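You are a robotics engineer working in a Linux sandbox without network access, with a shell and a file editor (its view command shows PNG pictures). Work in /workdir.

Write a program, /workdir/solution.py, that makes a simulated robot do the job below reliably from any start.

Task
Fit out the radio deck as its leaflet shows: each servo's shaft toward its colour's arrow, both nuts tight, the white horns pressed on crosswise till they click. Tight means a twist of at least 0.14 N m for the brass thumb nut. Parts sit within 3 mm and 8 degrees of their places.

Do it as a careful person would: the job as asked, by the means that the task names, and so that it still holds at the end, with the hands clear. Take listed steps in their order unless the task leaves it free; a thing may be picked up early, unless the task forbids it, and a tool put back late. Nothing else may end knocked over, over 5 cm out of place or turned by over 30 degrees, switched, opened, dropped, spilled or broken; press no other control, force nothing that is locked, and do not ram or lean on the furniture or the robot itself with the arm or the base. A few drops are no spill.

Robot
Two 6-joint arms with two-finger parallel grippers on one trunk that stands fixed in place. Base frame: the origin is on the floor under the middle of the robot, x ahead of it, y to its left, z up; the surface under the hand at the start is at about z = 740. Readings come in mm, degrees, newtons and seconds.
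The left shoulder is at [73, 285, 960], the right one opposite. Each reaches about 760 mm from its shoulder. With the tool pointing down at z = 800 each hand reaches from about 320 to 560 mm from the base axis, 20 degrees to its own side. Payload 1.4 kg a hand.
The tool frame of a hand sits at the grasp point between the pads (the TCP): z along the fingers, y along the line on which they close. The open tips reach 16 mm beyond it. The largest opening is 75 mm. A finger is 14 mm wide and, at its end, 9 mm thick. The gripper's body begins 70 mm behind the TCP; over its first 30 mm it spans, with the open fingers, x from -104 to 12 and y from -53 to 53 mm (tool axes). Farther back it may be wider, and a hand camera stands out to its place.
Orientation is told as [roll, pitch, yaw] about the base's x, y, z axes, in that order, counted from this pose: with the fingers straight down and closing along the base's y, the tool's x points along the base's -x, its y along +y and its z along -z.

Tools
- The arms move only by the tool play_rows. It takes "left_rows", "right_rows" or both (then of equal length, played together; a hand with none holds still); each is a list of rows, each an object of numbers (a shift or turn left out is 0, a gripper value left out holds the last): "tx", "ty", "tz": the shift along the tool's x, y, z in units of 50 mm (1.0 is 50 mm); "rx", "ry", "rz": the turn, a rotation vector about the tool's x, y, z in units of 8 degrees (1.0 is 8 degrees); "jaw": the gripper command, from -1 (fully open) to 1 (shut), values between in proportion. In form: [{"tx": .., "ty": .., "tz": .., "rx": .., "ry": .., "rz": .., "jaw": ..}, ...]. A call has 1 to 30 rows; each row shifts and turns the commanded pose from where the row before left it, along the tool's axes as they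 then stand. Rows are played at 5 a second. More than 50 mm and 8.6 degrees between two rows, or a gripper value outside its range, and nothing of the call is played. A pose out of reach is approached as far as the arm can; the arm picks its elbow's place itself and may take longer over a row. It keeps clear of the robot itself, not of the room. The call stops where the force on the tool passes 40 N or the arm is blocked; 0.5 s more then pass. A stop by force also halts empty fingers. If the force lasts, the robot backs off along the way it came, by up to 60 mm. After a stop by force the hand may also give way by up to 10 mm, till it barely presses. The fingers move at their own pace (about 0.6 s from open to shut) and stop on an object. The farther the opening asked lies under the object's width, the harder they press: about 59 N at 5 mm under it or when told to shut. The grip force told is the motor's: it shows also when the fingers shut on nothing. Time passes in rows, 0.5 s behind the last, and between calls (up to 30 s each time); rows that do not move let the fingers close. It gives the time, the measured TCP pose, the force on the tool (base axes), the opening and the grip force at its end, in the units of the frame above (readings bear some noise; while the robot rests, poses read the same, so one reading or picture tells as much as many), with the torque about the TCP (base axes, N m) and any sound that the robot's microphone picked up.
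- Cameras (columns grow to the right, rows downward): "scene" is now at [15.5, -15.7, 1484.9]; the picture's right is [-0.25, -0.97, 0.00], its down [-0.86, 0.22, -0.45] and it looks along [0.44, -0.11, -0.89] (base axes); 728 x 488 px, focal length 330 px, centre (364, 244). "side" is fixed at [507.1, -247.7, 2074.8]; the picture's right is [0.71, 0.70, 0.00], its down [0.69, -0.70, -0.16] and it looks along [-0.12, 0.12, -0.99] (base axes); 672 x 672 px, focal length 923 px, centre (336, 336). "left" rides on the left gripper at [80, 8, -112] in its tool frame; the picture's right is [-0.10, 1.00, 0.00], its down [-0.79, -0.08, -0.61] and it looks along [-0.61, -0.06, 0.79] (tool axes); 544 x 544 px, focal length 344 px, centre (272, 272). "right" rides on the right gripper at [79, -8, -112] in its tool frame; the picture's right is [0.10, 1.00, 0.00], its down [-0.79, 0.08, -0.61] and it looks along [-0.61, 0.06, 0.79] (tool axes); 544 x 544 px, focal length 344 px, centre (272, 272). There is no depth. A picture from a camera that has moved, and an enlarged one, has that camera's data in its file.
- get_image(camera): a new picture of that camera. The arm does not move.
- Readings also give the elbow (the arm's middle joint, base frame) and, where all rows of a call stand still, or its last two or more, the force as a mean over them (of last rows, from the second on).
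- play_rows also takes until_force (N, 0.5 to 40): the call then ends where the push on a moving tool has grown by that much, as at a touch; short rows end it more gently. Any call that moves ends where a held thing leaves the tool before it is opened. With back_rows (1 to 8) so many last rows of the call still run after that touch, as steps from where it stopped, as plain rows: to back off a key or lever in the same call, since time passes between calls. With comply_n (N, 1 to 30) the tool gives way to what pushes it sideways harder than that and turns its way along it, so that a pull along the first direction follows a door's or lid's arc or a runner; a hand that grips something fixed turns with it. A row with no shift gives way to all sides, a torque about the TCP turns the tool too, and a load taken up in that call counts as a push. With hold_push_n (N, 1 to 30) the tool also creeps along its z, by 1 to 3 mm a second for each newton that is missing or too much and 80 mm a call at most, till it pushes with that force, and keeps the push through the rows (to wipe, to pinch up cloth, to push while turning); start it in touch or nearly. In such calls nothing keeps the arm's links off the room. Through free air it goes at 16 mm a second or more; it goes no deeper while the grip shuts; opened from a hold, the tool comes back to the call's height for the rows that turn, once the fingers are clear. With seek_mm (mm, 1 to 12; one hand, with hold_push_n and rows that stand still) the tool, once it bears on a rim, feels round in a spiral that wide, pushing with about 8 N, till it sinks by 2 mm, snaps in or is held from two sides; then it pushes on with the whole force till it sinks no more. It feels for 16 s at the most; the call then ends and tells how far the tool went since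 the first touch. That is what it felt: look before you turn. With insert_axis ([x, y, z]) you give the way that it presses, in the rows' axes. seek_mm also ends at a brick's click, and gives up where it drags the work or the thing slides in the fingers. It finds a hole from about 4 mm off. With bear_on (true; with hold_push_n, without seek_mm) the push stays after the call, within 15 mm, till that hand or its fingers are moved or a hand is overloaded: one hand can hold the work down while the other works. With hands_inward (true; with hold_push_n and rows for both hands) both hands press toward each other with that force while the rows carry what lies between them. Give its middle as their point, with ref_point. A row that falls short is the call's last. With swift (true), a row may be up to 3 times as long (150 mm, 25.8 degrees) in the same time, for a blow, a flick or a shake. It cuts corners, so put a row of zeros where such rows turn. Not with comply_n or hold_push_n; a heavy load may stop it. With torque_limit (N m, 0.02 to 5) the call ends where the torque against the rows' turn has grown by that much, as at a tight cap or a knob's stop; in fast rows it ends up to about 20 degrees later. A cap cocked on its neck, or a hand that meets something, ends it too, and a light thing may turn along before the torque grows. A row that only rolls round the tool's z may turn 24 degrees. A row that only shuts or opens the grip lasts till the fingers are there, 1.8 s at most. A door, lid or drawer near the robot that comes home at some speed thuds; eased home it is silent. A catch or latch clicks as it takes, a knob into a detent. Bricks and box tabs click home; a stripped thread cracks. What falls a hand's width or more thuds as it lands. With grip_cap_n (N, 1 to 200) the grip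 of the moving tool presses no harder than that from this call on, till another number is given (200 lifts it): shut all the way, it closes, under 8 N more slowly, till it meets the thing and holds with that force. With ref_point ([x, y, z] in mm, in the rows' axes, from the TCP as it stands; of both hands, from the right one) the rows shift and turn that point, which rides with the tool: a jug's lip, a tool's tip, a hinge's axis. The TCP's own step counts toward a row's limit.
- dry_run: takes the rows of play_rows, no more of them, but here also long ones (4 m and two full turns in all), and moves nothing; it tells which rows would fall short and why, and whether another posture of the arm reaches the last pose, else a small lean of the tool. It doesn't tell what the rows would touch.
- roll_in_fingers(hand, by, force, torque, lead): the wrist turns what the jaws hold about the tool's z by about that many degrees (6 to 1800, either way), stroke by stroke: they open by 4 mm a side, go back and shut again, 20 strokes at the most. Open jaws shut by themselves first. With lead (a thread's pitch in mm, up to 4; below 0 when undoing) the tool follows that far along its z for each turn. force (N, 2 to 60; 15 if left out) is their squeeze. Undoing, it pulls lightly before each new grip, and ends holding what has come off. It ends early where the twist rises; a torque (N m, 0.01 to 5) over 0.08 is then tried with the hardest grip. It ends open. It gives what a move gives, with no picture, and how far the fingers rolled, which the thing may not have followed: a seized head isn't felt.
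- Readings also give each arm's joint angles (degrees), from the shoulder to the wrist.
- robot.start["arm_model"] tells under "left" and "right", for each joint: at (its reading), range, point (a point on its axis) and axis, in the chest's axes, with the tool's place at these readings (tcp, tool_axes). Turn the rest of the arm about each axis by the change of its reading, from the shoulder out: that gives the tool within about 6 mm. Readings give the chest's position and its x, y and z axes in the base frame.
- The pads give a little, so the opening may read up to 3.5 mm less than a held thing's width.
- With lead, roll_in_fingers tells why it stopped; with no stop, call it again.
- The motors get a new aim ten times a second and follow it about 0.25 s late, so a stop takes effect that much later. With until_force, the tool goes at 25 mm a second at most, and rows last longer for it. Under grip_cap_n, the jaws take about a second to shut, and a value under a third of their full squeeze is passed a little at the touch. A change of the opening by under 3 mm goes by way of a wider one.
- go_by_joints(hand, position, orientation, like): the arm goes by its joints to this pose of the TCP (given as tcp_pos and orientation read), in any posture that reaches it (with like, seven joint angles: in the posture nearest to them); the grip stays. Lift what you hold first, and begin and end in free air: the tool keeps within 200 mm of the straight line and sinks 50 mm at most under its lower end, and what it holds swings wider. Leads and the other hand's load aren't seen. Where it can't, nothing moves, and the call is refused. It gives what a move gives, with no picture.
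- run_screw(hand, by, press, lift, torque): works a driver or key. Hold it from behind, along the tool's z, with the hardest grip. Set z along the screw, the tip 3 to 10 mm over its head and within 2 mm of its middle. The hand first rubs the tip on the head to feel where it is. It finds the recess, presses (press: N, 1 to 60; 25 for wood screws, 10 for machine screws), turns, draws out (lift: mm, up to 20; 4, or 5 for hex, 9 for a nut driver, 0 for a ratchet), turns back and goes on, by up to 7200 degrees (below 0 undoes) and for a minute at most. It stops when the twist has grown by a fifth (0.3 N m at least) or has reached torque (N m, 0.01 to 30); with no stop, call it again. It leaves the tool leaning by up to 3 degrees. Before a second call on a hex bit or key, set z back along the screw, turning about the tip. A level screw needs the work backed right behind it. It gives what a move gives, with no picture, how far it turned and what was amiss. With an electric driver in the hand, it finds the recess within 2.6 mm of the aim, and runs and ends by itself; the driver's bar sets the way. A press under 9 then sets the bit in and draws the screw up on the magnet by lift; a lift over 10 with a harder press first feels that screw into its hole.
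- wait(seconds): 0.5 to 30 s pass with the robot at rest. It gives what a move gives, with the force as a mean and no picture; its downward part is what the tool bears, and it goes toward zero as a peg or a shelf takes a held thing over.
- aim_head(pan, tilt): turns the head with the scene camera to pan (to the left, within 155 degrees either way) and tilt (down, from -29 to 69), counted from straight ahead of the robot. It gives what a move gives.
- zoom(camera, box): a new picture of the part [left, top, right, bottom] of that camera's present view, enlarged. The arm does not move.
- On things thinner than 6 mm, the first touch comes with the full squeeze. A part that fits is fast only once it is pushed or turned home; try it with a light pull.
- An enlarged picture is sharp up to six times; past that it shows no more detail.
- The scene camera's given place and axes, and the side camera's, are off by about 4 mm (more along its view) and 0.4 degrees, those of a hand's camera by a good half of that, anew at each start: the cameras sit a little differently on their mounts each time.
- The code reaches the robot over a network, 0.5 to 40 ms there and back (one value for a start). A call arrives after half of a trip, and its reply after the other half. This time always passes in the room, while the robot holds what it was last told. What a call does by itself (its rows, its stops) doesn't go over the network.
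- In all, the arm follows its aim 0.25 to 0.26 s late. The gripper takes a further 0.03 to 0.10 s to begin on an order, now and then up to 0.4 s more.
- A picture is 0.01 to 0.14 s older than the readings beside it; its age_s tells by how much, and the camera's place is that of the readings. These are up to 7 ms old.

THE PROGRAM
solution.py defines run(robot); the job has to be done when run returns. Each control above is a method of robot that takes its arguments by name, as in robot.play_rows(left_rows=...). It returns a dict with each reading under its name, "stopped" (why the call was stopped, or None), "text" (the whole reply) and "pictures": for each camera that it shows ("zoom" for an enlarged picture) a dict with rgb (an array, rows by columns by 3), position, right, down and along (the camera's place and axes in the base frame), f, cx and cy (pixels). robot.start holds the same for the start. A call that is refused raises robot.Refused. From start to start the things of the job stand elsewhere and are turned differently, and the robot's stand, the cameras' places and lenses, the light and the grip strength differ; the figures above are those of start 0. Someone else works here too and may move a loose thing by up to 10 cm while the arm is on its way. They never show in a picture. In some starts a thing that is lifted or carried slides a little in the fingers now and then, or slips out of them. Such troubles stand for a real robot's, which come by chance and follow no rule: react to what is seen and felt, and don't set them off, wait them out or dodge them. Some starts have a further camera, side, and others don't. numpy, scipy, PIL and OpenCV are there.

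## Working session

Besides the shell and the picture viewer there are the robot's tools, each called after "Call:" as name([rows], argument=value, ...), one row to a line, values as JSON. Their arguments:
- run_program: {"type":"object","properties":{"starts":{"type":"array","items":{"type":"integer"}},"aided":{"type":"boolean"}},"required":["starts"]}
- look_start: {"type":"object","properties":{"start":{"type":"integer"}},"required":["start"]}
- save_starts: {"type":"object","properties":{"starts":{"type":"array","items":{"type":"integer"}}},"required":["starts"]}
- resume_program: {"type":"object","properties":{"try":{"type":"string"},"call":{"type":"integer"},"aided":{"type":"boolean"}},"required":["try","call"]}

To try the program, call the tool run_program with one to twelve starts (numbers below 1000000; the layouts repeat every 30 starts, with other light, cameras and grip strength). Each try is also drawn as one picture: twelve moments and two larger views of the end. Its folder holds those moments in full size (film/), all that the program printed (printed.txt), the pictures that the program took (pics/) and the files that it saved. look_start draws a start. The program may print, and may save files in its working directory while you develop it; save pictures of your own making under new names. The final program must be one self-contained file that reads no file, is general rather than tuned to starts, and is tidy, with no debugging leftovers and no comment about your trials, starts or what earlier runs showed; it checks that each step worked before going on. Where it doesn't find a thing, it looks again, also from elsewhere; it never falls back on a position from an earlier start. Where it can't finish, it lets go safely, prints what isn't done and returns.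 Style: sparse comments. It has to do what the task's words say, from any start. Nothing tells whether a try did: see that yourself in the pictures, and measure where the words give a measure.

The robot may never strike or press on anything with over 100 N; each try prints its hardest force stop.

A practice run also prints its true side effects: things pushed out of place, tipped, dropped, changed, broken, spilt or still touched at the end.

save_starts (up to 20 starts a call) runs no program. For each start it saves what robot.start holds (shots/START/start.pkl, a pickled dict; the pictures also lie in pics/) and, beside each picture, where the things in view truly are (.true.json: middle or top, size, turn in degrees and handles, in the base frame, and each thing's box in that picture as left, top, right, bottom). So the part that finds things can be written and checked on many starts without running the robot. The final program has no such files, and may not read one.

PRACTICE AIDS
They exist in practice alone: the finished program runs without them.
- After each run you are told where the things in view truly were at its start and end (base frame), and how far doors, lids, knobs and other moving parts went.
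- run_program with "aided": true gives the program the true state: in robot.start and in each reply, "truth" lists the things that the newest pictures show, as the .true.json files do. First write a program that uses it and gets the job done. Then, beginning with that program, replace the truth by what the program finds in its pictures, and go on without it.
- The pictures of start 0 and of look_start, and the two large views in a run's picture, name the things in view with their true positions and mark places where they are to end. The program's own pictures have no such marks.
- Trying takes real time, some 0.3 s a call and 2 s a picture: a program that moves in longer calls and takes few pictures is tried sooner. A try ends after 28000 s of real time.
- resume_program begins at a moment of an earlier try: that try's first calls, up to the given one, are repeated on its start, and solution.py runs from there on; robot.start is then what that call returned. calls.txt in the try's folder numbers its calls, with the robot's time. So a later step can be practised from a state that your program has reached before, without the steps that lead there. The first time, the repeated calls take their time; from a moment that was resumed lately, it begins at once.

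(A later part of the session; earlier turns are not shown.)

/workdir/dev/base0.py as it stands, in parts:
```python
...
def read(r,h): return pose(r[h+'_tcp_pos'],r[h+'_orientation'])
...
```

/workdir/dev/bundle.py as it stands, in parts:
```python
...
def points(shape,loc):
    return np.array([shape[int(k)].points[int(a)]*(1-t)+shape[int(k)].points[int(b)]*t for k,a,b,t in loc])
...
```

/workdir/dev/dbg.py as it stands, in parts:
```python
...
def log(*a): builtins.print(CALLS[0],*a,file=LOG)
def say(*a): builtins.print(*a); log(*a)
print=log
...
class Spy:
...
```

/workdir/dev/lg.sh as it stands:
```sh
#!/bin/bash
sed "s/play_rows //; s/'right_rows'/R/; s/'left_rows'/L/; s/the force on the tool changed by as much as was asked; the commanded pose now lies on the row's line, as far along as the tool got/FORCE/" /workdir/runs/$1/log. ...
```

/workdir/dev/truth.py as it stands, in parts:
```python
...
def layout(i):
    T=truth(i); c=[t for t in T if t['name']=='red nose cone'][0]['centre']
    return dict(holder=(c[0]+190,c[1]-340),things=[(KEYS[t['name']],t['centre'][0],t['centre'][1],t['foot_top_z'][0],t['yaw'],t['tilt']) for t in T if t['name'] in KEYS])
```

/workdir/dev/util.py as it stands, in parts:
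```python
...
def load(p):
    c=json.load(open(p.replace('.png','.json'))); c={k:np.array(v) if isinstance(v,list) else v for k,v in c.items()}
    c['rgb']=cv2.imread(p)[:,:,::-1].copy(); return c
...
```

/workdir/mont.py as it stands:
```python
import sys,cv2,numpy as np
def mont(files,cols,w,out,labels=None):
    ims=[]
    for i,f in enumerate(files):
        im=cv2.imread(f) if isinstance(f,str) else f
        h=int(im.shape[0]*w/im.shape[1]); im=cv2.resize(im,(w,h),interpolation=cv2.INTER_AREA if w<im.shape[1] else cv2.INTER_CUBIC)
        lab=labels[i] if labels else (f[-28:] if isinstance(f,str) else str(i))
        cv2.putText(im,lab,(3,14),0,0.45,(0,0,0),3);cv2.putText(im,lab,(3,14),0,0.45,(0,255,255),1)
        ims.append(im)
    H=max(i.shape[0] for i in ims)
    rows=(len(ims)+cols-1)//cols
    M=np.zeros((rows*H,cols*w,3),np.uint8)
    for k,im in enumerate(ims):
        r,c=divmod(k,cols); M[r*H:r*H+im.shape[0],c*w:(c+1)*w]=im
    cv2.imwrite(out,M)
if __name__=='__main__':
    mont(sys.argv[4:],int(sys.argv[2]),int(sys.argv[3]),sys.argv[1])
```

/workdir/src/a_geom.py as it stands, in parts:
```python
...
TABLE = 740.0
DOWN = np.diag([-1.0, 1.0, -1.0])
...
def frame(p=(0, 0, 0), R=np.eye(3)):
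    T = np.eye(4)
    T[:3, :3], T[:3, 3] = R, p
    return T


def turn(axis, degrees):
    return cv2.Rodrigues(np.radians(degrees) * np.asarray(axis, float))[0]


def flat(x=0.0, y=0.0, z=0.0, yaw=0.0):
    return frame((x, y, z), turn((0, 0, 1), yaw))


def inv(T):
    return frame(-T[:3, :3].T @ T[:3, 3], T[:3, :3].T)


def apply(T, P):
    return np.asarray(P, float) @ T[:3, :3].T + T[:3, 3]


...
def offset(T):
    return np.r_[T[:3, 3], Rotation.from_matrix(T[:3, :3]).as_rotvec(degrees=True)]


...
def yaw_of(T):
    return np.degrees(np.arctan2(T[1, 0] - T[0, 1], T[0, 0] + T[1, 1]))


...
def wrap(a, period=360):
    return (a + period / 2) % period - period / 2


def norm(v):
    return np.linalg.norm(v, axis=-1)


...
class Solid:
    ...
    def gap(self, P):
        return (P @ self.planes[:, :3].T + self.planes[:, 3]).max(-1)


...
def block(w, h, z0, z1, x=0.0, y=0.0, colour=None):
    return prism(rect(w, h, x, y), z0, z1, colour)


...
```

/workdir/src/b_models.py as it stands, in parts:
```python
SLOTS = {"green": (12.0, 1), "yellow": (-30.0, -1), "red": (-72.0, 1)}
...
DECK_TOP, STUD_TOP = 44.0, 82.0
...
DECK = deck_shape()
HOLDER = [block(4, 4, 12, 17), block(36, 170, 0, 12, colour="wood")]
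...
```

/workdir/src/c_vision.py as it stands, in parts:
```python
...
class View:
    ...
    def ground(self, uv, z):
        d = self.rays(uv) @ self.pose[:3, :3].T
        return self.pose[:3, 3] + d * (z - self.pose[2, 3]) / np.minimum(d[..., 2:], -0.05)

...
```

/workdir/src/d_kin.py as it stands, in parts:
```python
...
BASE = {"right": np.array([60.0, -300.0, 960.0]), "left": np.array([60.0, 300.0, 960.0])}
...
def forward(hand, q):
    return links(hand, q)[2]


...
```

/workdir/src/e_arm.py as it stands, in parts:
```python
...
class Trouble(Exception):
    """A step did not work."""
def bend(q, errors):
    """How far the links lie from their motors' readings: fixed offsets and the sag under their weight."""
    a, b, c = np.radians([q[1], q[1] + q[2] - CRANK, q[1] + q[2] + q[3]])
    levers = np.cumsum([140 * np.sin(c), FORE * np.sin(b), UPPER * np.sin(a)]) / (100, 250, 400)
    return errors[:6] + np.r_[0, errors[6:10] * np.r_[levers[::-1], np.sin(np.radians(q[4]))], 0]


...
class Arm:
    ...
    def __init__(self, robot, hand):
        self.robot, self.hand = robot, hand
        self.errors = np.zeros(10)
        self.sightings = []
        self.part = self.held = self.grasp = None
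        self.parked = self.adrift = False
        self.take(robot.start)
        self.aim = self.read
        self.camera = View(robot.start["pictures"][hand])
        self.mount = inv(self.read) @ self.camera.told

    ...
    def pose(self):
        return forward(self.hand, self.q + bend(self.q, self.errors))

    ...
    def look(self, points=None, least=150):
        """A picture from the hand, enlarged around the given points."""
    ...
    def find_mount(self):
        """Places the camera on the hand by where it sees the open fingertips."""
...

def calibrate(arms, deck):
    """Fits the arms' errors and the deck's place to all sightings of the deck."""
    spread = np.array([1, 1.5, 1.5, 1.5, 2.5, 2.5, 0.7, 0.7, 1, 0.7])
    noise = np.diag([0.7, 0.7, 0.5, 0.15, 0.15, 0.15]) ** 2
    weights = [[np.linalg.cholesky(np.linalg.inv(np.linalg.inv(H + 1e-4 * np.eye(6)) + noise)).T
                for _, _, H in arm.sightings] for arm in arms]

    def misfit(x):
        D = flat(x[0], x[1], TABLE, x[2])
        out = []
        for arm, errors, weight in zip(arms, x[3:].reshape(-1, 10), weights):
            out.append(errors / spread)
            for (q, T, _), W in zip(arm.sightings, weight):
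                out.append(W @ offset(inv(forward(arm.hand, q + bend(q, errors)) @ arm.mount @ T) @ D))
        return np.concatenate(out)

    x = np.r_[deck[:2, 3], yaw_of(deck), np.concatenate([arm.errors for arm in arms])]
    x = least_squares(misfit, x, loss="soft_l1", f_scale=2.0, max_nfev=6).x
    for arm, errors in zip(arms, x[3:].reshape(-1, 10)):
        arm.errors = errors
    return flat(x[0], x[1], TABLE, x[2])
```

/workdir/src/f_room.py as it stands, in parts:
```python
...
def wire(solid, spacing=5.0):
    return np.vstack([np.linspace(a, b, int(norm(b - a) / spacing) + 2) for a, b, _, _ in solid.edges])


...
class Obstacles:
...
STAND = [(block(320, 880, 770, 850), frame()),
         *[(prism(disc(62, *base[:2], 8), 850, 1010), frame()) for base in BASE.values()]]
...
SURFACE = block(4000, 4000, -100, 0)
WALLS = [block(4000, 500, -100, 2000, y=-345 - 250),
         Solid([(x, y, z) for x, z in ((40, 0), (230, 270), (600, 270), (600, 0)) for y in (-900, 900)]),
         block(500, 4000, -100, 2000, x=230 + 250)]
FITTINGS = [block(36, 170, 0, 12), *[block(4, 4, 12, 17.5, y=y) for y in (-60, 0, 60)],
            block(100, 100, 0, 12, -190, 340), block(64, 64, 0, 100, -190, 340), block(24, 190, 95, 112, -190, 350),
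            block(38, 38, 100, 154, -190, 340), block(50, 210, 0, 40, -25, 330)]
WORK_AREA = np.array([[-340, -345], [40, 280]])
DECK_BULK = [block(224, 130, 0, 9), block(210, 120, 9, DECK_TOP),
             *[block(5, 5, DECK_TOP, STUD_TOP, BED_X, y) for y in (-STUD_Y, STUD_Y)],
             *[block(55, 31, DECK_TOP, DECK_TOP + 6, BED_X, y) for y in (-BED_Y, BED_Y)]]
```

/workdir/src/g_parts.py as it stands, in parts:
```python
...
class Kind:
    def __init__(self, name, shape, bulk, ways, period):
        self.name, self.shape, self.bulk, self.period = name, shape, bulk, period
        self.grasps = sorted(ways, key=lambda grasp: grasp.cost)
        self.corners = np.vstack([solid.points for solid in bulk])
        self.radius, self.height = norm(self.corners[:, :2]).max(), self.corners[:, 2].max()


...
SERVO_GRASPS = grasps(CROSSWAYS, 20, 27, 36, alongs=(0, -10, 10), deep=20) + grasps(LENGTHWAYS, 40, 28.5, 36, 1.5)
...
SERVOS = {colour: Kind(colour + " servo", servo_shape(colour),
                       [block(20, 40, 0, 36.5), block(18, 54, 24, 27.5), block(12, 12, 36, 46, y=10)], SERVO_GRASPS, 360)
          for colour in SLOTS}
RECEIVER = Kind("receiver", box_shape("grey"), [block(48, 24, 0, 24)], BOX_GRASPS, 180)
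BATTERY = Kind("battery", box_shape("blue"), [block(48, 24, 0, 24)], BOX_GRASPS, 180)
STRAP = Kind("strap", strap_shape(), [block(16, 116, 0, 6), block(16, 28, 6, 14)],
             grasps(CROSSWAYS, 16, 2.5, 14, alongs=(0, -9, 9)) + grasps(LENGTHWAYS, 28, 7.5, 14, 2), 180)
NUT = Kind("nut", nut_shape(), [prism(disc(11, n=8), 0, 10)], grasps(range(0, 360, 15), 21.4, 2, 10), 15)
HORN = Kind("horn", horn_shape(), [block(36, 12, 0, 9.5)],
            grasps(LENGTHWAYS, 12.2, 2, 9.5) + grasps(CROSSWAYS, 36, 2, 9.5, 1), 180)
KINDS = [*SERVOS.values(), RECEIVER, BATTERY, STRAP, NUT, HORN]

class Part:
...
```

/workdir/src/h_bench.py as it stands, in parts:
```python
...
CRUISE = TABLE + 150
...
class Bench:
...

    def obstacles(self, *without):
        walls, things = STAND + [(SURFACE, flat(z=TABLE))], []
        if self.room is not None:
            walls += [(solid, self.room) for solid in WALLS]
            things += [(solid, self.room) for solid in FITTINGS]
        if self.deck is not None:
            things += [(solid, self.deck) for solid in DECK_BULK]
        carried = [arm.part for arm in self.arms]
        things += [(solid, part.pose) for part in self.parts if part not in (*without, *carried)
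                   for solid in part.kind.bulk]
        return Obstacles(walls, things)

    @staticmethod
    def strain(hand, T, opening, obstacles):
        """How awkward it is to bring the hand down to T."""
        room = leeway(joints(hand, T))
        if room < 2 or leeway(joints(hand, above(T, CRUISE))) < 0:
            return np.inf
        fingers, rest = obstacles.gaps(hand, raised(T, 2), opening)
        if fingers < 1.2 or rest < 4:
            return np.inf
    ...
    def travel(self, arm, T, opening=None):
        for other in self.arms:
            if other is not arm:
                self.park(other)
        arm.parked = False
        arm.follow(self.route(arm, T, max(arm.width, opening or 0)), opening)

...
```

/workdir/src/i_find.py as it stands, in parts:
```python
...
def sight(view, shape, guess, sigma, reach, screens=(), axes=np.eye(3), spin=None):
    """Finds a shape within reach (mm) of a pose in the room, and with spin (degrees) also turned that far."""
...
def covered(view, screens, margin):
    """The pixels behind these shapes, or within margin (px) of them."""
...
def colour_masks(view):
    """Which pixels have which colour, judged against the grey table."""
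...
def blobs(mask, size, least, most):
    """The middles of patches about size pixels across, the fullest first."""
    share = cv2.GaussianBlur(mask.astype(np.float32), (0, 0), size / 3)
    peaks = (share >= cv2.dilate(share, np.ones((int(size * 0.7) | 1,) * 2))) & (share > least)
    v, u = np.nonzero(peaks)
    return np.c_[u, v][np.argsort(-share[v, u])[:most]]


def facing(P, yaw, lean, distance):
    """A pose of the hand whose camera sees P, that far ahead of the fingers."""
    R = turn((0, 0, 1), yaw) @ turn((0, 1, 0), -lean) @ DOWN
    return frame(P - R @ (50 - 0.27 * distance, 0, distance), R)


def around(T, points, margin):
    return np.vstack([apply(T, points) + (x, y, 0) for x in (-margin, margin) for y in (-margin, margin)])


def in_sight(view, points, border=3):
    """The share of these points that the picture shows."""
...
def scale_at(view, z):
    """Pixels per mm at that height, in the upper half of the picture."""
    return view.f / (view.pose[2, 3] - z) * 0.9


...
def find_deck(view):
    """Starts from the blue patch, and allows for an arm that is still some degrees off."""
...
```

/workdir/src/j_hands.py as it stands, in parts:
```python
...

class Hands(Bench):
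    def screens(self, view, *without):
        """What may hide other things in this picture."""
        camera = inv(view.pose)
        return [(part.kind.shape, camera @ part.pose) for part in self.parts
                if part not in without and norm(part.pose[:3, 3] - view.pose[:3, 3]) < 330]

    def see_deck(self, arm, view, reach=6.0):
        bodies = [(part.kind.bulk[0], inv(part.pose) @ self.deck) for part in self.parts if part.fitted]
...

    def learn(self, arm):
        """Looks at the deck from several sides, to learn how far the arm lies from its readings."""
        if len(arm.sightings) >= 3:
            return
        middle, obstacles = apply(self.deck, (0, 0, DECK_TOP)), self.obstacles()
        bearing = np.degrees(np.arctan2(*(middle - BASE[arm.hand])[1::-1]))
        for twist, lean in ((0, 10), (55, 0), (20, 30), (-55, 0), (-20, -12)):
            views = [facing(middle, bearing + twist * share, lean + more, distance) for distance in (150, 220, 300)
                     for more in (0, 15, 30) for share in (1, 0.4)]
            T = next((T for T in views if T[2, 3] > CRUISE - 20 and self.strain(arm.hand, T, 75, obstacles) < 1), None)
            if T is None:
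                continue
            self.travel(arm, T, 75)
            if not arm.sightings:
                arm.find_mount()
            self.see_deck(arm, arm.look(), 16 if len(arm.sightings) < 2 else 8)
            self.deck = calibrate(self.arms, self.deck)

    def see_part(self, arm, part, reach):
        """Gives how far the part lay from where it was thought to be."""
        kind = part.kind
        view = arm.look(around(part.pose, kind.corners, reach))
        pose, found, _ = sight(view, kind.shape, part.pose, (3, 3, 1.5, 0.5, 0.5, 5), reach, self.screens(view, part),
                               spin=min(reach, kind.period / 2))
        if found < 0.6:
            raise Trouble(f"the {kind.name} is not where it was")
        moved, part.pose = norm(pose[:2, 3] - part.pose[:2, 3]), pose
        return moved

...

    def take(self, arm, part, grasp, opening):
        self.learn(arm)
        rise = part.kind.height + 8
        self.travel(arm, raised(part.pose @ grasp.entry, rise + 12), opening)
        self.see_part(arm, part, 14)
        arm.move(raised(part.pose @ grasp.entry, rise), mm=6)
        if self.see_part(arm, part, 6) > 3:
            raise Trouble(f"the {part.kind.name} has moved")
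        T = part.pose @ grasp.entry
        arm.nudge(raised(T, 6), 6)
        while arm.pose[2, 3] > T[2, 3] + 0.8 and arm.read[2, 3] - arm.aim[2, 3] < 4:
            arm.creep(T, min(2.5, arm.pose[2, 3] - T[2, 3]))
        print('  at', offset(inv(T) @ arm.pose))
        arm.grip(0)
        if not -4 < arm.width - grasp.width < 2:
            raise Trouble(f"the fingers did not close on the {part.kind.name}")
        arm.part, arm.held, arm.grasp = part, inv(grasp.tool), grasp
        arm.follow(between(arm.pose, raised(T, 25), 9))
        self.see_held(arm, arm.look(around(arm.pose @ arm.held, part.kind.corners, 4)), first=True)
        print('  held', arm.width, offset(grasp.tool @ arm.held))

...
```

```bash
cd /workdir; python - <<'E'
s=open('src/g_parts.py').read()
s=s.replace('''    def __init__(self, name, shape, bulk, ways, period):
        self.name, self.shape, self.bulk, self.period = name, shape, bulk, period
''','''    """patch: the colour by which it is first noticed, that patch's size, and how far it may lie from the middle."""

    def __init__(self, name, shape, bulk, ways, period, patch, count=1):
        self.name, self.shape, self.bulk, self.period = name, shape, bulk, period
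        self.patch, self.count = patch, count
''')
s=s.replace('''block(12, 12, 36, 46, y=10)], SERVO_GRASPS, 360)
          for colour in SLOTS}''','''block(12, 12, 36, 46, y=10)],
                       SERVO_GRASPS, 360, (colour, 40, 22)) for colour in SLOTS}''')
s=s.replace('BOX_GRASPS, 180)\nBATT','BOX_GRASPS, 180, ("white", 28, 16))\nBATT').replace('BOX_GRASPS, 180)\nSTRAP','BOX_GRASPS, 180, ("blue", 44, 24))\nSTRAP')
s=s.replace('7.5, 14, 2), 180)','7.5, 14, 2), 180, ("black", 45, 50))').replace('21.4, 2, 10), 15)','21.4, 2, 10), 15, ("yellow", 22, 10), 2)').replace('9.5, 1), 180)','9.5, 1), 180, ("white", 18, 12), 3)')
s=s.replace('KINDS = [*SERVOS.values(), RECEIVER, BATTERY,','KINDS = [*SERVOS.values(), BATTERY, RECEIVER,')
open('src/g_parts.py','w').write(s)

s=open('src/h_bench.py').read()
old=s[s.index('    def obstacles('):s.index('    @staticmethod')]
new='''    def things(self, *without):
        things = [] if self.deck is None else [*((solid, self.room) for solid in FITTINGS),
                                               *((solid, self.deck) for solid in DECK_BULK)]
        carried = [arm.part for arm in self.arms]
        return things + [(solid, part.pose) for part in self.parts if part not in (*without, *carried)
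                         for solid in part.kind.bulk]

    def obstacles(self, *without):
        walls = [] if self.deck is None else [(solid, self.room) for solid in WALLS]
        return Obstacles(STAND + [(SURFACE, flat(z=TABLE))] + walls, self.things(*without))

'''
s=s.replace(old,new)
open('src/h_bench.py','w').write(s)

s=open('src/j_hands.py').read()
eyes=s[s.index('    def screens(self'):s.index('    def learn(')]
s=s.replace(eyes,'')
s=s.replace(s[s.index('    def learn('):s.index('    def see_part')],'')
see=s[s.index('    def see_part'):s.index('    def take(')]
s=s.replace(see,'').replace('class Hands(Bench)','class Hands(Eyes)')
open('src/j_hands.py','w').write(s)
f=open('src/i_find.py').read()
f+='''

FIRST_LOOKOUTS = [flat(x, y, z) @ frame(R=turn((0, 1, 0), -lean) @ DOWN) for x, y, z, lean in (
    (330, -180, 1000, 0), (400, -200, 1000, 15), (260, -100, 1000, 0), (300, -270, 1000, 0), (380, -50, 1020, 20))]
SIDES = ((0, 5), (55, 0), (20, 30), (-55, 0), (-20, -12))


class Eyes(Bench):
'''+eyes+see+'''    def go_and_face(self, arm, P, twist=0, lean=5, distances=(150, 220, 300)):
        """Brings the hand's camera to where it sees P, as near to the given side as there is room."""
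        obstacles = self.obstacles()
        bearing = np.degrees(np.arctan2(*(P - BASE[arm.hand])[1::-1]))
        for distance, more, share in itertools.product(distances, (0, 15, 30, -15), (1, 0.4)):
            T = facing(P, bearing + twist * share, lean + more, distance)
            if T[2, 3] > CRUISE - 20 and self.strain(arm.hand, T, 75, obstacles) < 1:
                self.travel(arm, T, 75)
                return True
        return False

    def locate_deck(self):
        arm = self.arms[0]
        for T in [None] + FIRST_LOOKOUTS:
            if T is not None:
                self.travel(arm, T, 75)
            view = arm.look()
            D, H = find_deck(view)
            if D is not None:
                arm.sightings.append((arm.q, inv(view.pose) @ D, H))
                self.deck = calibrate(self.arms, D)
                self.room = flat(*self.deck[:2, 3] + (195, 95), TABLE)
                return
        raise Trouble("the deck was not found")

    def learn(self, arm):
        """Looks at the deck from several sides, to learn how far the arm lies from its readings."""
        if len(arm.sightings) >= 3:
            return
        for side in SIDES:
            if self.go_and_face(arm, apply(self.deck, (0, 0, DECK_TOP)), *side):
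                arm.mounted = arm.mounted or arm.find_mount()
                self.see_deck(arm, arm.look(), 16 if len(arm.sightings) < 2 else 8)
                self.deck = calibrate(arm, self.deck, arm is self.arms[0])

    def locate_holder(self):
        """The horn holder tells where the walls and the other fittings are."""
        arm = self.arms[0]
        for side, y in zip(SIDES * 2, itertools.cycle((0, -70, 70))):
            if not self.go_and_face(arm, self.deck[:3, 3] + (200, y, 0), *side, (220, 300)):
                continue
            view = arm.look()
            mask = colour_masks(view)["brown"] & ~covered(view, view.screens, 3)
            mask &= covered(view, [([block(130, 400, 0, 12)], inv(view.pose) @ flat(*self.deck[:3, 3] + (220, -10, 0)))], 0)
            for uv in blobs(mask, 130 * scale_at(view, TABLE), 0.08, 2):
                guess = flat(*view.ground(uv, TABLE + 12)[:2], TABLE)
                T, found, _ = sight(view, HOLDER, guess, (5, 5, 2, 0.5, 0.5, 1.5), 60, spin=0)
                if found > 0.7 and in_sight(view, apply(T, wire(HOLDER[1]))) > 0.95:
                    self.room = flat(*T[:2, 3], TABLE)
                    return
        raise Trouble("the horn holder was not found")

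    def missing(self):
        return [kind for kind in KINDS if sum(part.kind is kind for part in self.parts) < kind.count]

    def footings(self, P):
        """The heights at which a thing near P may lie."""
        heights = {TABLE}
        for solid, T in self.things():
            if solid.gap(np.r_[apply(inv(T), P)[:2], solid.middle[2]]) < 8 and np.ptp(solid.points[:, :2], axis=0).min() > 14:
                heights.add(apply(T, solid.points)[:, 2].max())
        return sorted(heights)

    def identify(self, arm, kind, whole, uv):
        """Looks closely whether there is such a part at this place in the picture."""
        reach = kind.patch[2]
        P = whole.ground(uv, TABLE + 0.7 * kind.height)
        view = arm.look(around(frame(P), [(0, 0, 0)], kind.radius + reach), 90)
        best = 0.72, None
        for z in self.footings(P):
            guess = flat(*whole.ground(uv, z + 0.7 * kind.height)[:2], z)
            T, found, _ = sight(view, kind.shape, guess, (3, 3, 2, 0.7, 0.7, 5), reach, self.screens(view), spin=kind.period / 2)
            new = all(norm(T[:3, 3] - part.pose[:3, 3]) > 8 for part in self.parts)
            if new and found > best[0] and in_sight(view, apply(T, kind.corners)) > 0.85:
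                best = found, T
        if best[1] is not None:
            self.parts.append(Part(kind, best[1]))

    def scan(self, arm, thorough):
        """Adds the missing parts that the hand's camera shows."""
        view = arm.look()
        camera, masks = inv(view.pose), colour_masks(view)
        area = [block(*np.ptp(WORK_AREA, axis=0) + 10, 0, 25, *WORK_AREA.mean(0))]
        free = covered(view, [(area, camera @ self.room)], 0) & ~covered(view, view.screens, 3)
        if not thorough:
            free &= ~covered(view, [(DECK, camera @ self.deck)], 2)
        for kind in self.missing():
            colour, size, _ = kind.patch
            tried = np.zeros_like(free)
            for _ in range(kind.count + 3):
                known = [(part.kind.bulk, camera @ part.pose) for part in self.parts
                         if any(solid.colour == colour for solid in part.kind.shape)]
                known.append(([solid for solid in DECK if solid.colour == colour], camera @ self.deck))
                pixels = size * scale_at(view, TABLE)
                spots = blobs(masks[colour] & free & ~tried & ~covered(view, known, 3), pixels, 0.1, 1)
                if not len(spots) or kind not in self.missing():
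                    break
                self.identify(arm, kind, view, spots[0])
                tried |= norm(np.indices(free.shape).T.swapaxes(0, 1) - spots[0][::-1]) < 0.7 * pixels

    def survey(self, near=None):
        """Looks over the table, from more and more sides, till no part is missing."""
        arm = self.arms[0]
        spots = list(apply(self.room, [(x, y, 0) for y, xs in ((-230, (-230, -40)), (-30, (-40, -230)), (170, (-230, -40))) for x in xs]))
        if near is not None:
            spots = [near] + sorted(spots, key=lambda P: norm(P - near))
        for turn_, side in enumerate(SIDES[:2] + SIDES[3:4]):
            for P in spots:
                if self.missing() and self.go_and_face(arm, P, *side, (190, 260, 330)):
                    self.scan(arm, turn_ > 0 or near is not None)
'''
f=f.replace('self.deck = calibrate(self.arms, D)','self.deck = calibrate(arm, D, True)')
open('src/i_find.py','w').write(f)

s=open('src/e_arm.py').read()
s=s[:s.index('def calibrate')]+'''def calibrate(arm, deck, deck_too):
    """Fits the arm's errors, and if asked the deck's place, to its sightings of the deck."""
    spread = np.array([1, 1.5, 1.5, 1.5, 2.5, 2.5, 0.7, 0.7, 1, 0.7])
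    noise = np.diag([0.7, 0.7, 0.5, 0.15, 0.15, 0.15]) ** 2
    weights = [np.linalg.cholesky(np.linalg.inv(np.linalg.inv(H + 1e-4 * np.eye(6)) + noise)).T
               for _, _, H in arm.sightings]

    def place(x):
        return flat(x[0], x[1], TABLE, x[2]) if deck_too else deck

    def misfit(x):
        return np.concatenate([x[3:] / spread] + [
            W @ offset(inv(forward(arm.hand, q + bend(q, x[3:])) @ arm.mount @ T) @ place(x))
            for (q, T, _), W in zip(arm.sightings, weights)])

    x = least_squares(misfit, np.r_[deck[:2, 3], yaw_of(deck), arm.errors], loss="soft_l1", f_scale=2.0, max_nfev=6).x
    arm.errors = x[3:]
    return place(x)
'''
s=s.replace('self.parked = self.adrift = False','self.parked = self.adrift = self.mounted = False')
open('src/e_arm.py','w').write(s)
E
cat > dev/e10.py <<'E'
def run(robot):
    B=Hands(Spy(robot)); t=time.time()
    try:
        B.locate_deck(); log('deck',offset(B.deck)); B.learn(B.arms[0]); log('deck',offset(B.deck)); B.locate_holder(); B.survey()
    except Trouble as e: say('TROUBLE',e)
    pickle.dump((B.deck,B.room,[(p.kind.name,p.pose) for p in B.parts],time.time()-t,CALLS[0]),open('found.pkl','wb'))
E
cat > dev/t21.py <<'E'
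from dv import *
from truth import layout
for d in sorted(glob.glob(f'/workdir/runs/{sys.argv[1]}_start*'),key=lambda d:int(d.split('start')[1])):
    i=int(d.split('start')[1]); L=layout(i)
    try: D,R,parts,t,calls=pickle.load(open(d+'/found.pkl','rb'))
    except: print(i,'crash'); continue
    if D is None: print(i,'no deck'); continue
    s='%d t%d c%d room %s'%(i,t,calls,(R[:2,3]-L['holder']).round().astype(int)); used=set()
    for n,x,y,z,yaw,tilt in L['things']:
        c=[(norm(P[:2,3]-(x,y)),k,P) for k,(m,P) in enumerate(parts) if n in m] if n!='deck' else [(norm(D[:2,3]-(x,y)),-1,D)]
        if not c or min(c)[0]>15: s+=' MISS %s%s'%(n,(x,y,z,tilt)); continue
        e,k,P=min(c); used.add(k); dy=wrap(yaw_of(P)-yaw,360 if n in ('red','green','yellow','deck') else 180) if n!='nut' else 0
        s+=' %s %.0f/%.0f'%(n[:2],e,P[2,3]-z)+('/%.0f°'%dy if abs(dy)>3 else '')
    print(s,*['FALSE %s %s'%(m,P[:3,3].round()) for k,(m,P) in enumerate(parts) if k not in used])
E
dev/mk.sh dev/dbg.py dev/e10.py
```

```text
(no output)
```

Call:
run_program(starts=[0,17,13,25])

```text
start 0: the program ran to its end; ended at 88 s after 67 calls; force stops 0; side effects: none; picture: runs/019_start0/film.png
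truly, at the start (base frame, mm): plywood deck middle [300.0, -43.0, 781.0], turned 91.0 degrees; red servo middle [420.0, -208.0, 763.0], turned -118.0 degrees; yellow servo middle [465.0, 100.0, 763.0], turned -3.0 degrees; green servo middle [437.0, -119.0, 763.0], turned 1.0 degrees; blue radio battery middle [293.0, -344.0, 752.0], turned 121.0 degrees; grey receiver middle [318.0, -258.0, 752.0], turned -69.0 degrees; black clamp strap middle [495.0, -284.0, 747.0], turned -102.0 degrees; white servo horn middle [484.0, -16.0, 745.0], turned 77.0 degrees; white servo horn middle [542.0, -172.0, 757.0], turned 113.0 degrees; white servo horn middle [405.0, -293.0, 745.0], turned -154.0 degrees; brass thumb nut middle [504.0, -370.0, 745.0], turned 162.0 degrees; brass thumb nut middle [433.0, -359.0, 745.0], turned 64.0 degrees; red nose cone middle [350.0, 240.0, 871.0], turned -90.0 degrees; broken black propeller middle [350.0, 250.0, 843.0], turned -90.0 degrees; horn holder middle [540.0, -100.0, 748.0], turned -90.0 degrees; orange propeller middle [515.0, 230.0, 771.0], turned -90.0 degrees
truly, at the end (base frame, mm): plywood deck middle [300.0, -43.0, 781.0], turned 91.0 degrees; red servo middle [420.0, -208.0, 763.0], turned -118.0 degrees; yellow servo middle [465.0, 100.0, 763.0], turned -3.0 degrees; green servo middle [437.0, -119.0, 763.0], turned 1.0 degrees; blue radio battery middle [293.0, -344.0, 752.0], turned 121.0 degrees; grey receiver middle [318.0, -258.0, 752.0], turned -69.0 degrees; black clamp strap middle [495.0, -284.0, 747.0], turned -102.0 degrees; white servo horn middle [484.0, -16.0, 745.0], turned 77.0 degrees; white servo horn middle [542.0, -172.0, 757.0], turned 113.0 degrees; white servo horn middle [405.0, -293.0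, 745.0], turned -154.0 degrees; brass thumb nut middle [504.0, -370.0, 745.0], turned 162.0 degrees; brass thumb nut middle [433.0, -359.0, 745.0], turned 64.0 degrees; red nose cone middle [350.0, 240.0, 871.0], turned -90.0 degrees; broken black propeller middle [350.0, 250.0, 843.0], turned -90.0 degrees; orange propeller middle [515.0, 230.0, 771.0], turned -90.0 degrees; propeller holder middle [515.0, 230.0, 759.0], turned -90.0 degrees

start 17: the program ran to its end; ended at 95 s after 88 calls; force stops 0; side effects: none; picture: runs/019_start17/film.png
truly, at the start (base frame, mm): plywood deck middle [475.0, -320.0, 781.0], turned -90.0 degrees; red servo middle [648.0, -490.0, 763.0], turned 145.0 degrees; yellow servo middle [689.0, -97.0, 763.0], turned -122.0 degrees; green servo middle [370.0, -393.0, 763.0], turned -174.0 degrees; blue radio battery middle [423.0, -488.0, 752.0], turned 95.0 degrees; grey receiver middle [527.0, -487.0, 752.0], turned 127.0 degrees; black clamp strap middle [480.0, -69.0, 747.0], turned 159.0 degrees; white servo horn middle [614.0, -226.0, 745.0], turned -87.0 degrees; white servo horn middle [590.0, -298.0, 745.0], turned -56.0 degrees; white servo horn middle [532.0, -572.0, 745.0], turned -124.0 degrees; brass thumb nut middle [673.0, -414.0, 745.0], turned -103.0 degrees; brass thumb nut middle [600.0, -404.0, 745.0], turned 92.0 degrees; red nose cone middle [500.0, 90.0, 871.0], turned -90.0 degrees; broken black propeller middle [500.0, 100.0, 843.0], turned -90.0 degrees
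truly, at the end (base frame, mm): plywood deck middle [475.0, -320.0, 781.0], turned -90.0 degrees; red servo middle [648.0, -490.0, 763.0], turned 145.0 degrees; yellow servo middle [689.0, -97.0, 763.0], turned -122.0 degrees; green servo middle [370.0, -393.0, 763.0], turned -174.0 degrees; blue radio battery middle [423.0, -488.0, 752.0], turned 95.0 degrees; grey receiver middle [527.0, -487.0, 752.0], turned 127.0 degrees; black clamp strap middle [480.0, -69.0, 747.0], turned 159.0 degrees; white servo horn middle [614.0, -226.0, 745.0], turned -87.0 degrees; white servo horn middle [590.0, -298.0, 745.0], turned -56.0 degrees; white servo horn middle [532.0, -572.0, 745.0], turned -124.0 degrees; brass thumb nut middle [673.0, -414.0, 745.0], turned -103.0 degrees; brass thumb nut middle [600.0, -404.0, 745.0], turned 92.0 degrees; horn holder middle [690.0, -250.0, 748.0], turned -90.0 degrees; radio deck leaflet middle [834.0, -320.0, 873.0], turned -90.0 degrees

start 13: the program ran to its end; ended at 128 s after 142 calls; force stops 0; side effects: none; picture: runs/019_start13/film.png
truly, at the start (base frame, mm): plywood deck middle [442.0, -78.0, 781.0], turned 81.0 degrees; red servo middle [440.0, -355.0, 763.0], turned -171.0 degrees; yellow servo middle [598.0, -248.0, 763.0], turned -71.0 degrees; green servo middle [525.0, -246.0, 763.0], turned -127.0 degrees; blue radio battery middle [407.0, -241.0, 752.0], turned 27.0 degrees; grey receiver middle [371.0, -313.0, 752.0], turned 131.0 degrees; black clamp strap middle [581.0, -390.0, 747.0], turned 98.0 degrees; white servo horn middle [627.0, -324.0, 745.0], turned -122.0 degrees; white servo horn middle [544.0, -333.0, 745.0], turned 73.0 degrees; white servo horn middle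 [517.0, 88.0, 745.0], turned -117.0 degrees; brass thumb nut middle [343.0, -416.0, 745.0], turned -21.0 degrees; brass thumb nut middle [330.0, -245.0, 745.0], turned 122.0 degrees; red nose cone middle [450.0, 240.0, 871.0], turned -90.0 degrees; broken black propeller middle [450.0, 250.0, 843.0], turned -90.0 degrees; horn holder middle [640.0, -100.0, 748.0], turned -90.0 degrees; orange propeller middle [615.0, 230.0, 771.0], turned -90.0 degrees
truly, at the end (base frame, mm): plywood deck middle [442.0, -78.0, 781.0], turned 81.0 degrees; red servo middle [440.0, -355.0, 763.0], turned -171.0 degrees; yellow servo middle [598.0, -248.0, 763.0], turned -71.0 degrees; green servo middle [525.0, -246.0, 763.0], turned -127.0 degrees; blue radio battery middle [407.0, -241.0, 752.0], turned 27.0 degrees; grey receiver middle [371.0, -313.0, 752.0], turned 131.0 degrees; black clamp strap middle [581.0, -390.0, 747.0], turned 98.0 degrees; white servo horn middle [627.0, -324.0, 745.0], turned -122.0 degrees; white servo horn middle [544.0, -333.0, 745.0], turned 73.0 degrees; white servo horn middle [517.0, 88.0, 745.0], turned -117.0 degrees; brass thumb nut middle [343.0, -416.0, 745.0], turned -21.0 degrees; brass thumb nut middle [330.0, -245.0, 745.0], turned 122.0 degrees; radio deck leaflet middle [774.0, -187.0, 873.0], turned -89.0 degrees; horn holder middle [640.0, -100.0, 748.0], turned -90.0 degrees; red nose cone middle [450.0, 240.0, 871.0], turned -90.0 degrees; broken black propeller middle [450.0, 250.0, 843.0], turned -90.0 degrees

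start 25: the program ran to its end; ended at 97 s after 82 calls; force stops 0; side effects: none; picture: runs/019_start25/film.png
truly, at the start (base frame, mm): plywood deck middle [351.0, -185.0, 781.0], turned -89.0 degrees; red servo middle [423.0, -425.0, 763.0], turned -103.0 degrees; yellow servo middle [426.0, -27.0, 763.0], turned 8.0 degrees; green servo middle [523.0, -369.0, 763.0], turned 42.0 degrees; blue radio battery middle [412.0, -365.0, 752.0], turned -5.0 degrees; grey receiver middle [588.0, -439.0, 752.0], turned -25.0 degrees; black clamp strap middle [519.0, -288.0, 747.0], turned -68.0 degrees; white servo horn middle [468.0, -372.0, 745.0], turned -82.0 degrees; white servo horn middle [530.0, 9.0, 745.0], turned 116.0 degrees; white servo horn middle [470.0, -128.0, 745.0], turned -52.0 degrees; brass thumb nut middle [533.0, -115.0, 745.0], turned 135.0 degrees; brass thumb nut middle [343.0, -418.0, 745.0], turned 133.0 degrees; red nose cone middle [400.0, 190.0, 871.0], turned -90.0 degrees; broken black propeller middle [400.0, 200.0, 843.0], turned -90.0 degrees; orange propeller middle [565.0, 180.0, 771.0], turned -90.0 degrees; propeller holder middle [565.0, 180.0, 759.0], turned -90.0 degrees
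truly, at the end (base frame, mm): plywood deck middle [351.0, -185.0, 781.0], turned -89.0 degrees; red servo middle [423.0, -425.0, 763.0], turned -103.0 degrees; yellow servo middle [426.0, -27.0, 763.0], turned 8.0 degrees; green servo middle [523.0, -369.0, 763.0], turned 42.0 degrees; blue radio battery middle [412.0, -365.0, 752.0], turned -5.0 degrees; grey receiver middle [588.0, -439.0, 752.0], turned -25.0 degrees; black clamp strap middle [519.0, -288.0, 747.0], turned -68.0 degrees; white servo horn middle [468.0, -372.0, 745.0], turned -82.0 degrees; white servo horn middle [530.0, 9.0, 745.0], turned 116.0 degrees; white servo horn middle [470.0, -128.0, 745.0], turned -52.0 degrees; brass thumb nut middle [533.0, -115.0, 745.0], turned 135.0 degrees; brass thumb nut middle [343.0, -418.0, 745.0], turned 133.0 degrees; red nose cone middle [400.0, 190.0, 871.0], turned -90.0 degrees; broken black propeller middle [400.0, 200.0, 843.0], turned -90.0 degrees; orange propeller middle [565.0, 180.0, 771.0], turned -90.0 degrees; propeller holder middle [565.0, 180.0, 759.0], turned -90.0 degrees
```

```bash
cd /workdir/dev; python t21.py 019; cd ..; dev/lg.sh 019_start13 120 | grep -v 'sight deck' | head -90 | awk '{printf "%s;", $0}' | sed 's/  */ /g; s/sight//g'
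```

```text
0 t156 c67 room [ 0 -7] de 4/0 re 4/-0 ye 4/-1 gr 5/-1 ba 6/0 re 6/0 st 6/-2 ho 4/-4 ho 8/-3 ho 5/-2 nu 7/-1 nu 6/-1
13 t236 c142 room [-9  8] de 11/0 re 6/-0 ye 13/-2 gr 12/-2 ba 8/-2 re 7/-1 st 8/-0 ho 10/-4 ho 11/-4 ho 14/-1 nu 5/-1 nu 6/-0
17 t171 c88 room [ 2 -3] de 14/0 re 14/-1 ye 6/3 gr 14/0 MISS battery(423.0, -488.0, 740.0, 0) MISS receiver(527.0, -487.0, 740.0, 0) st 12/-0 ho 12/-3 ho 13/-2 MISS horn(532.0, -572.0, 740.0, 0) MISS nut(673.0, -414.0, 740.0, 0) MISS nut(600.0, -404.0, 740.0, 0) FALSE battery [ 409. -493.  740.] FALSE receiver [ 512. -493.  740.] FALSE nut [ 584. -407.  738.] FALSE nut [ 656. -417.  738.] FALSE horn [ 517. -576.  739.]
25 t181 c82 room [-8  4] de 11/0 re 9/-0 ye 11/3 gr 8/-1 ba 9/-1 re 11/1 st 7/-2 ho 9/-1 ho 11/0 ho 10/-0 MISS nut(533.0, -115.0, 740.0, 0) nu 8/-1 FALSE nut [ 521. -356.  740.]
1 deck [454.3 -89.5 740. 0. 0. 77. ];13 deck [433.8 -70.9 740. 0. 0. 82. ];15  ? 1.00 [11.3 18.4 -3.4 -0. 0.7 0.7];18  green servo 0.97 [ 9.3 12.7 -1.1 -0.1 0.4 -126.1];19  yellow servo 0.24 [ -11.6 -0.4 -1.8 -1.6 -0. -114. ];20  yellow servo 0.50 [ -19.6 5.2 3.7 0.2 -0. -106. ];21  yellow servo 0.43 [ 24. 8.2 -1.6 -0.8 0.1 -70.5];22  red servo 0.97 [ 11.5 1.9 -0.1 -0. 0.2 -170.2];23  battery 0.99 [19.7 10.4 -1.6 -0. -0.2 27.5];24  receiver 0.11 [-14. -7.2 -0.4 0.1 0. -16.3];25  receiver 0.96 [ 6.6 -8.8 -0.7 -0.2 -0.4 -48.6];26  strap 1.00 [ 17.1 1.3 -0. -0.2 0. -81.2];27  nut 0.95 [ 0.7 -0. -0.7 0.2 0.1 5.9];28  nut 0.58 [ 2.3 1.1 0.7 0. 0.3 -7.5];29  nut 1.00 [-2.1 -0.3 -1.7 -0.2 -0.3 -7.4];30  nut 0.54 [ 2.3 2. -1.3 -0.4 0.6 -3.1];31  nut 0.99 [ 4.7 11.4 -1.3 -0.3 -0.2 5.6];32  horn 0.17 [-12.7 11. -0.5 0. -0.1 19. ];33  horn 0.21 [-12.5 3.6 -0.9 -0.2 0.2 75.9];34  horn 0.19 [-12.2 12.4 -0.4 -0. 0. 7.1];35  horn 0.25 [ -9.8 3.1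 1. 0.1 -0.2 -88.1];36  horn 0.35 [-11. -4.6 1.3 -0.3 -0.1 -93.4];37  horn 0.16 [12.2 10.4 0.5 -0. 0. 81.5];40  green servo 0.97 [ 19.6 2.8 -2.1 -0.4 0.6 -125.8];41  yellow servo 0.92 [ 23.9 9.9 -2. -0.5 0.2 -70.1];42  nut 0.00 [-4.5 -1.5 -0.4 0. -0. 7.6];43  horn 0.28 [-14.2 -7. 0.7 -0. -0.2 79.1];44  horn 0.03 [ 1.2 10.3 -0.1 -0. 0. -0.2];45  horn 0.32 [-12.8 -10. -0.4 0.1 0.3 -88.3];46  horn 0.35 [-9.5 11.6 0.5 0. 0.2 91.9];47  horn 1.00 [-0.4 -0.6 -4.1 0.2 0.6 73.6];48  horn 0.35 [-11.9 -4.9 -0.5 -0. 0.2 -87.9];51  horn 0.30 [-11.6 -11.5 -0.2 -0. 0.2 92.2];52  horn 0.39 [-12.1 -10.7 0.9 -0.1 0.1 -88.3];53  horn 0.31 [-12.3 -11.2 -0.2 -0.1 0. -87.3];54  horn 0.37 [-12.5 -11.4 1. 0. 0. 91.8];55  horn 0.35 [-12.5 -11.8 -0.3 -0.1 0. -87.3];56  horn 0.32 [ -8.7 4.9 0.4 -0.1 0.2 -89.1];59  nut 0.42 [ -3.6 1.8 -0.7 0.4 -0. -11.9];60  horn 0.17 [-11.6 -9.8 -0.5 0. -0. -18.9];61  horn 0.31 [-12.8 11. 1.2 0.2 -0. -88. ];62  horn 0.38 [ -7.2 7. -0.6 -0.2 0.2 -84.1];63  horn 0.28 [-8.6 2.7 1.2 -0. -0.3 92.2];64  horn 0.30 [-2.2 -2.6 1.5 0.3 -0.5 93.2];65  horn 0.14 [12.4 -8.9 0.3 0. -0. 71.3];68  horn 0.34 [-14.5 -11.5 0.7 -0. -0. 97.5];69  horn 0.98 [-0.7 -0.5 -0.8 0. 0.5 64.1];70  horn 0.40 [ -2.1 8.3 -0.1 0.1 0.2 -93.3];71  horn 0.38 [-6.2 9.1 0.7 0. 0.1 6.7];72  horn 0.34 [ 2. -0.6 0.2 0. -0. 71.8];72  horn 0.21 [ 7. 11.8 -0.8 0. 0.1 81.6];73  horn 0.37 [ 3.9 8. -0.7 0.7 0.3 82.1];76  horn 0.27 [-12.2 -9.3 0.7 0.2 0. -89.1];77  horn 0.28 [-12.4 7.9 1.2 0.2 -0.4 91.8];78  horn 0.31 [-10.6 -11.5 -0.4 -0.3 0.1 -84.5];79  horn 0.26 [ 5.7 6.6 0.7 -0.1 0.1 -81.2];80  horn 0.14 [11.9 -3.4 0.5 -0. 0.1 17.8];80  horn 0.14 [10.3 -2.8 0.2 0. 0. 14.3];80  horn 0.38 [ 4.6 -8.9 2.3 0.4 -0.1 -10. ];80  horn 0.44 [ -2.4 -8.2 3.1 0.5 -0. -10.1];81  horn 0.38 [-11.4 -0.3 0.6 -0.1 -0.1 -79.3];84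  nut 0.98 [-1.4 2.7 -0.2 -0.3 0.1 6.7];85  horn 0.00 [ 1. 10.4 0. 0. 0. 5. ];86  horn 0.16 [ -9.1 -12.2 -0.1 0. -0. -33.3];86  horn 0.27 [-11.4 -13.1 0.2 -0. -0.1 -7.9];86  horn 0.34 [ -7.1 -12.4 0.4 0. 0. -7.7];87  horn 0.12 [ -1.9 -6.7 -1. 0. 0.2 -79.5];88  horn 0.27 [ 1.6 -10.5 0.5 -0.1 -0.1 1.4];88  horn 0.29 [ 1.2 -9.7 0.2 -0.1 0. 0.9];88  horn 0.36 [10.6 -6.6 0.7 0.7 -0.6 72.6];89  horn 0.18 [ -7.3 7. 0.2 -0.1 -0.1 -39.6];90  horn 0.30 [ -5.8 -10.4 1. 0. -0.1 -87.7];93  horn 0.27 [-12.2 -5.7 0.4 0.1 0.1 92.1];94  horn 0.30 [-10.2 11.2 -0.5 -0.7 -0.5 -89.3];95  horn 0.30 [-10.8 2.5 -0. -0.2 -0. -87.9];96  horn 0.33 [ -6.6 8. 1.8 0. 0. -90.1];97  horn 0.30 [-4.2 -2.2 -0.1 0.1 0. 92.4];98  horn 0.26 [-8.2 10.2 0.3 -0.1 0.1 94.7];101  horn 0.21 [ 9. -5.4 0.5 0.8 -1. 71.1];101  horn 0.21 [ 8.2 -3.8 -0.4 0.1 -0.1 71.5];101  horn 0.21 [-10.3 12.1 0.9 0.2 -0.2 59.2];102  horn 0.29 [-7.4 -8. -0.5 -0.6 0.8 90.7];103  horn 0.37 [-1. -4.9 -0.3 -0.1 -0. 0.7];103  horn 0.36 [ 1.7 -5.6 0. 0. 0. 0.4];103  horn 0.24 [ 3.8 11.2 0.8 -0. 0. 2.1];104  horn 0.26 [ 4.4 11.5 1. 0. 0.3 -18.8];105  horn 0.30 [ 6.7 -4.3 -0.9 -0.1 0.1 -11.1];105  horn 0.23 [ 1. -2.9 -1.2 -0.1 -0.1 -12.2];105  horn 0.31 [ 9.1 -10. 1.4 0.1 0.3 -16.2];106  horn 0.33 [-3.5 -1.8 0.3 0. 0. 0.5];
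```

```bash
cd /workdir; d=runs/019_start13/dbg; python mont.py /tmp/m.jpg 6 270 $d/015.jpg $d/017.jpg $d/019.jpg $d/020.jpg $d/021.jpg $d/024.jpg $d/028.jpg $d/029.jpg $d/030.jpg $d/031.jpg $d/032.jpg $d/033.jpg $d/034.jpg $d/035.jpg $d/039.jpg $d/043.jpg $d/050.jpg $d/051.jpg $d/058.jpg $d/060.jpg $d/067.jpg $d/075.jpg $d/083.jpg $d/100.jpg
```

```text
(no output)
```

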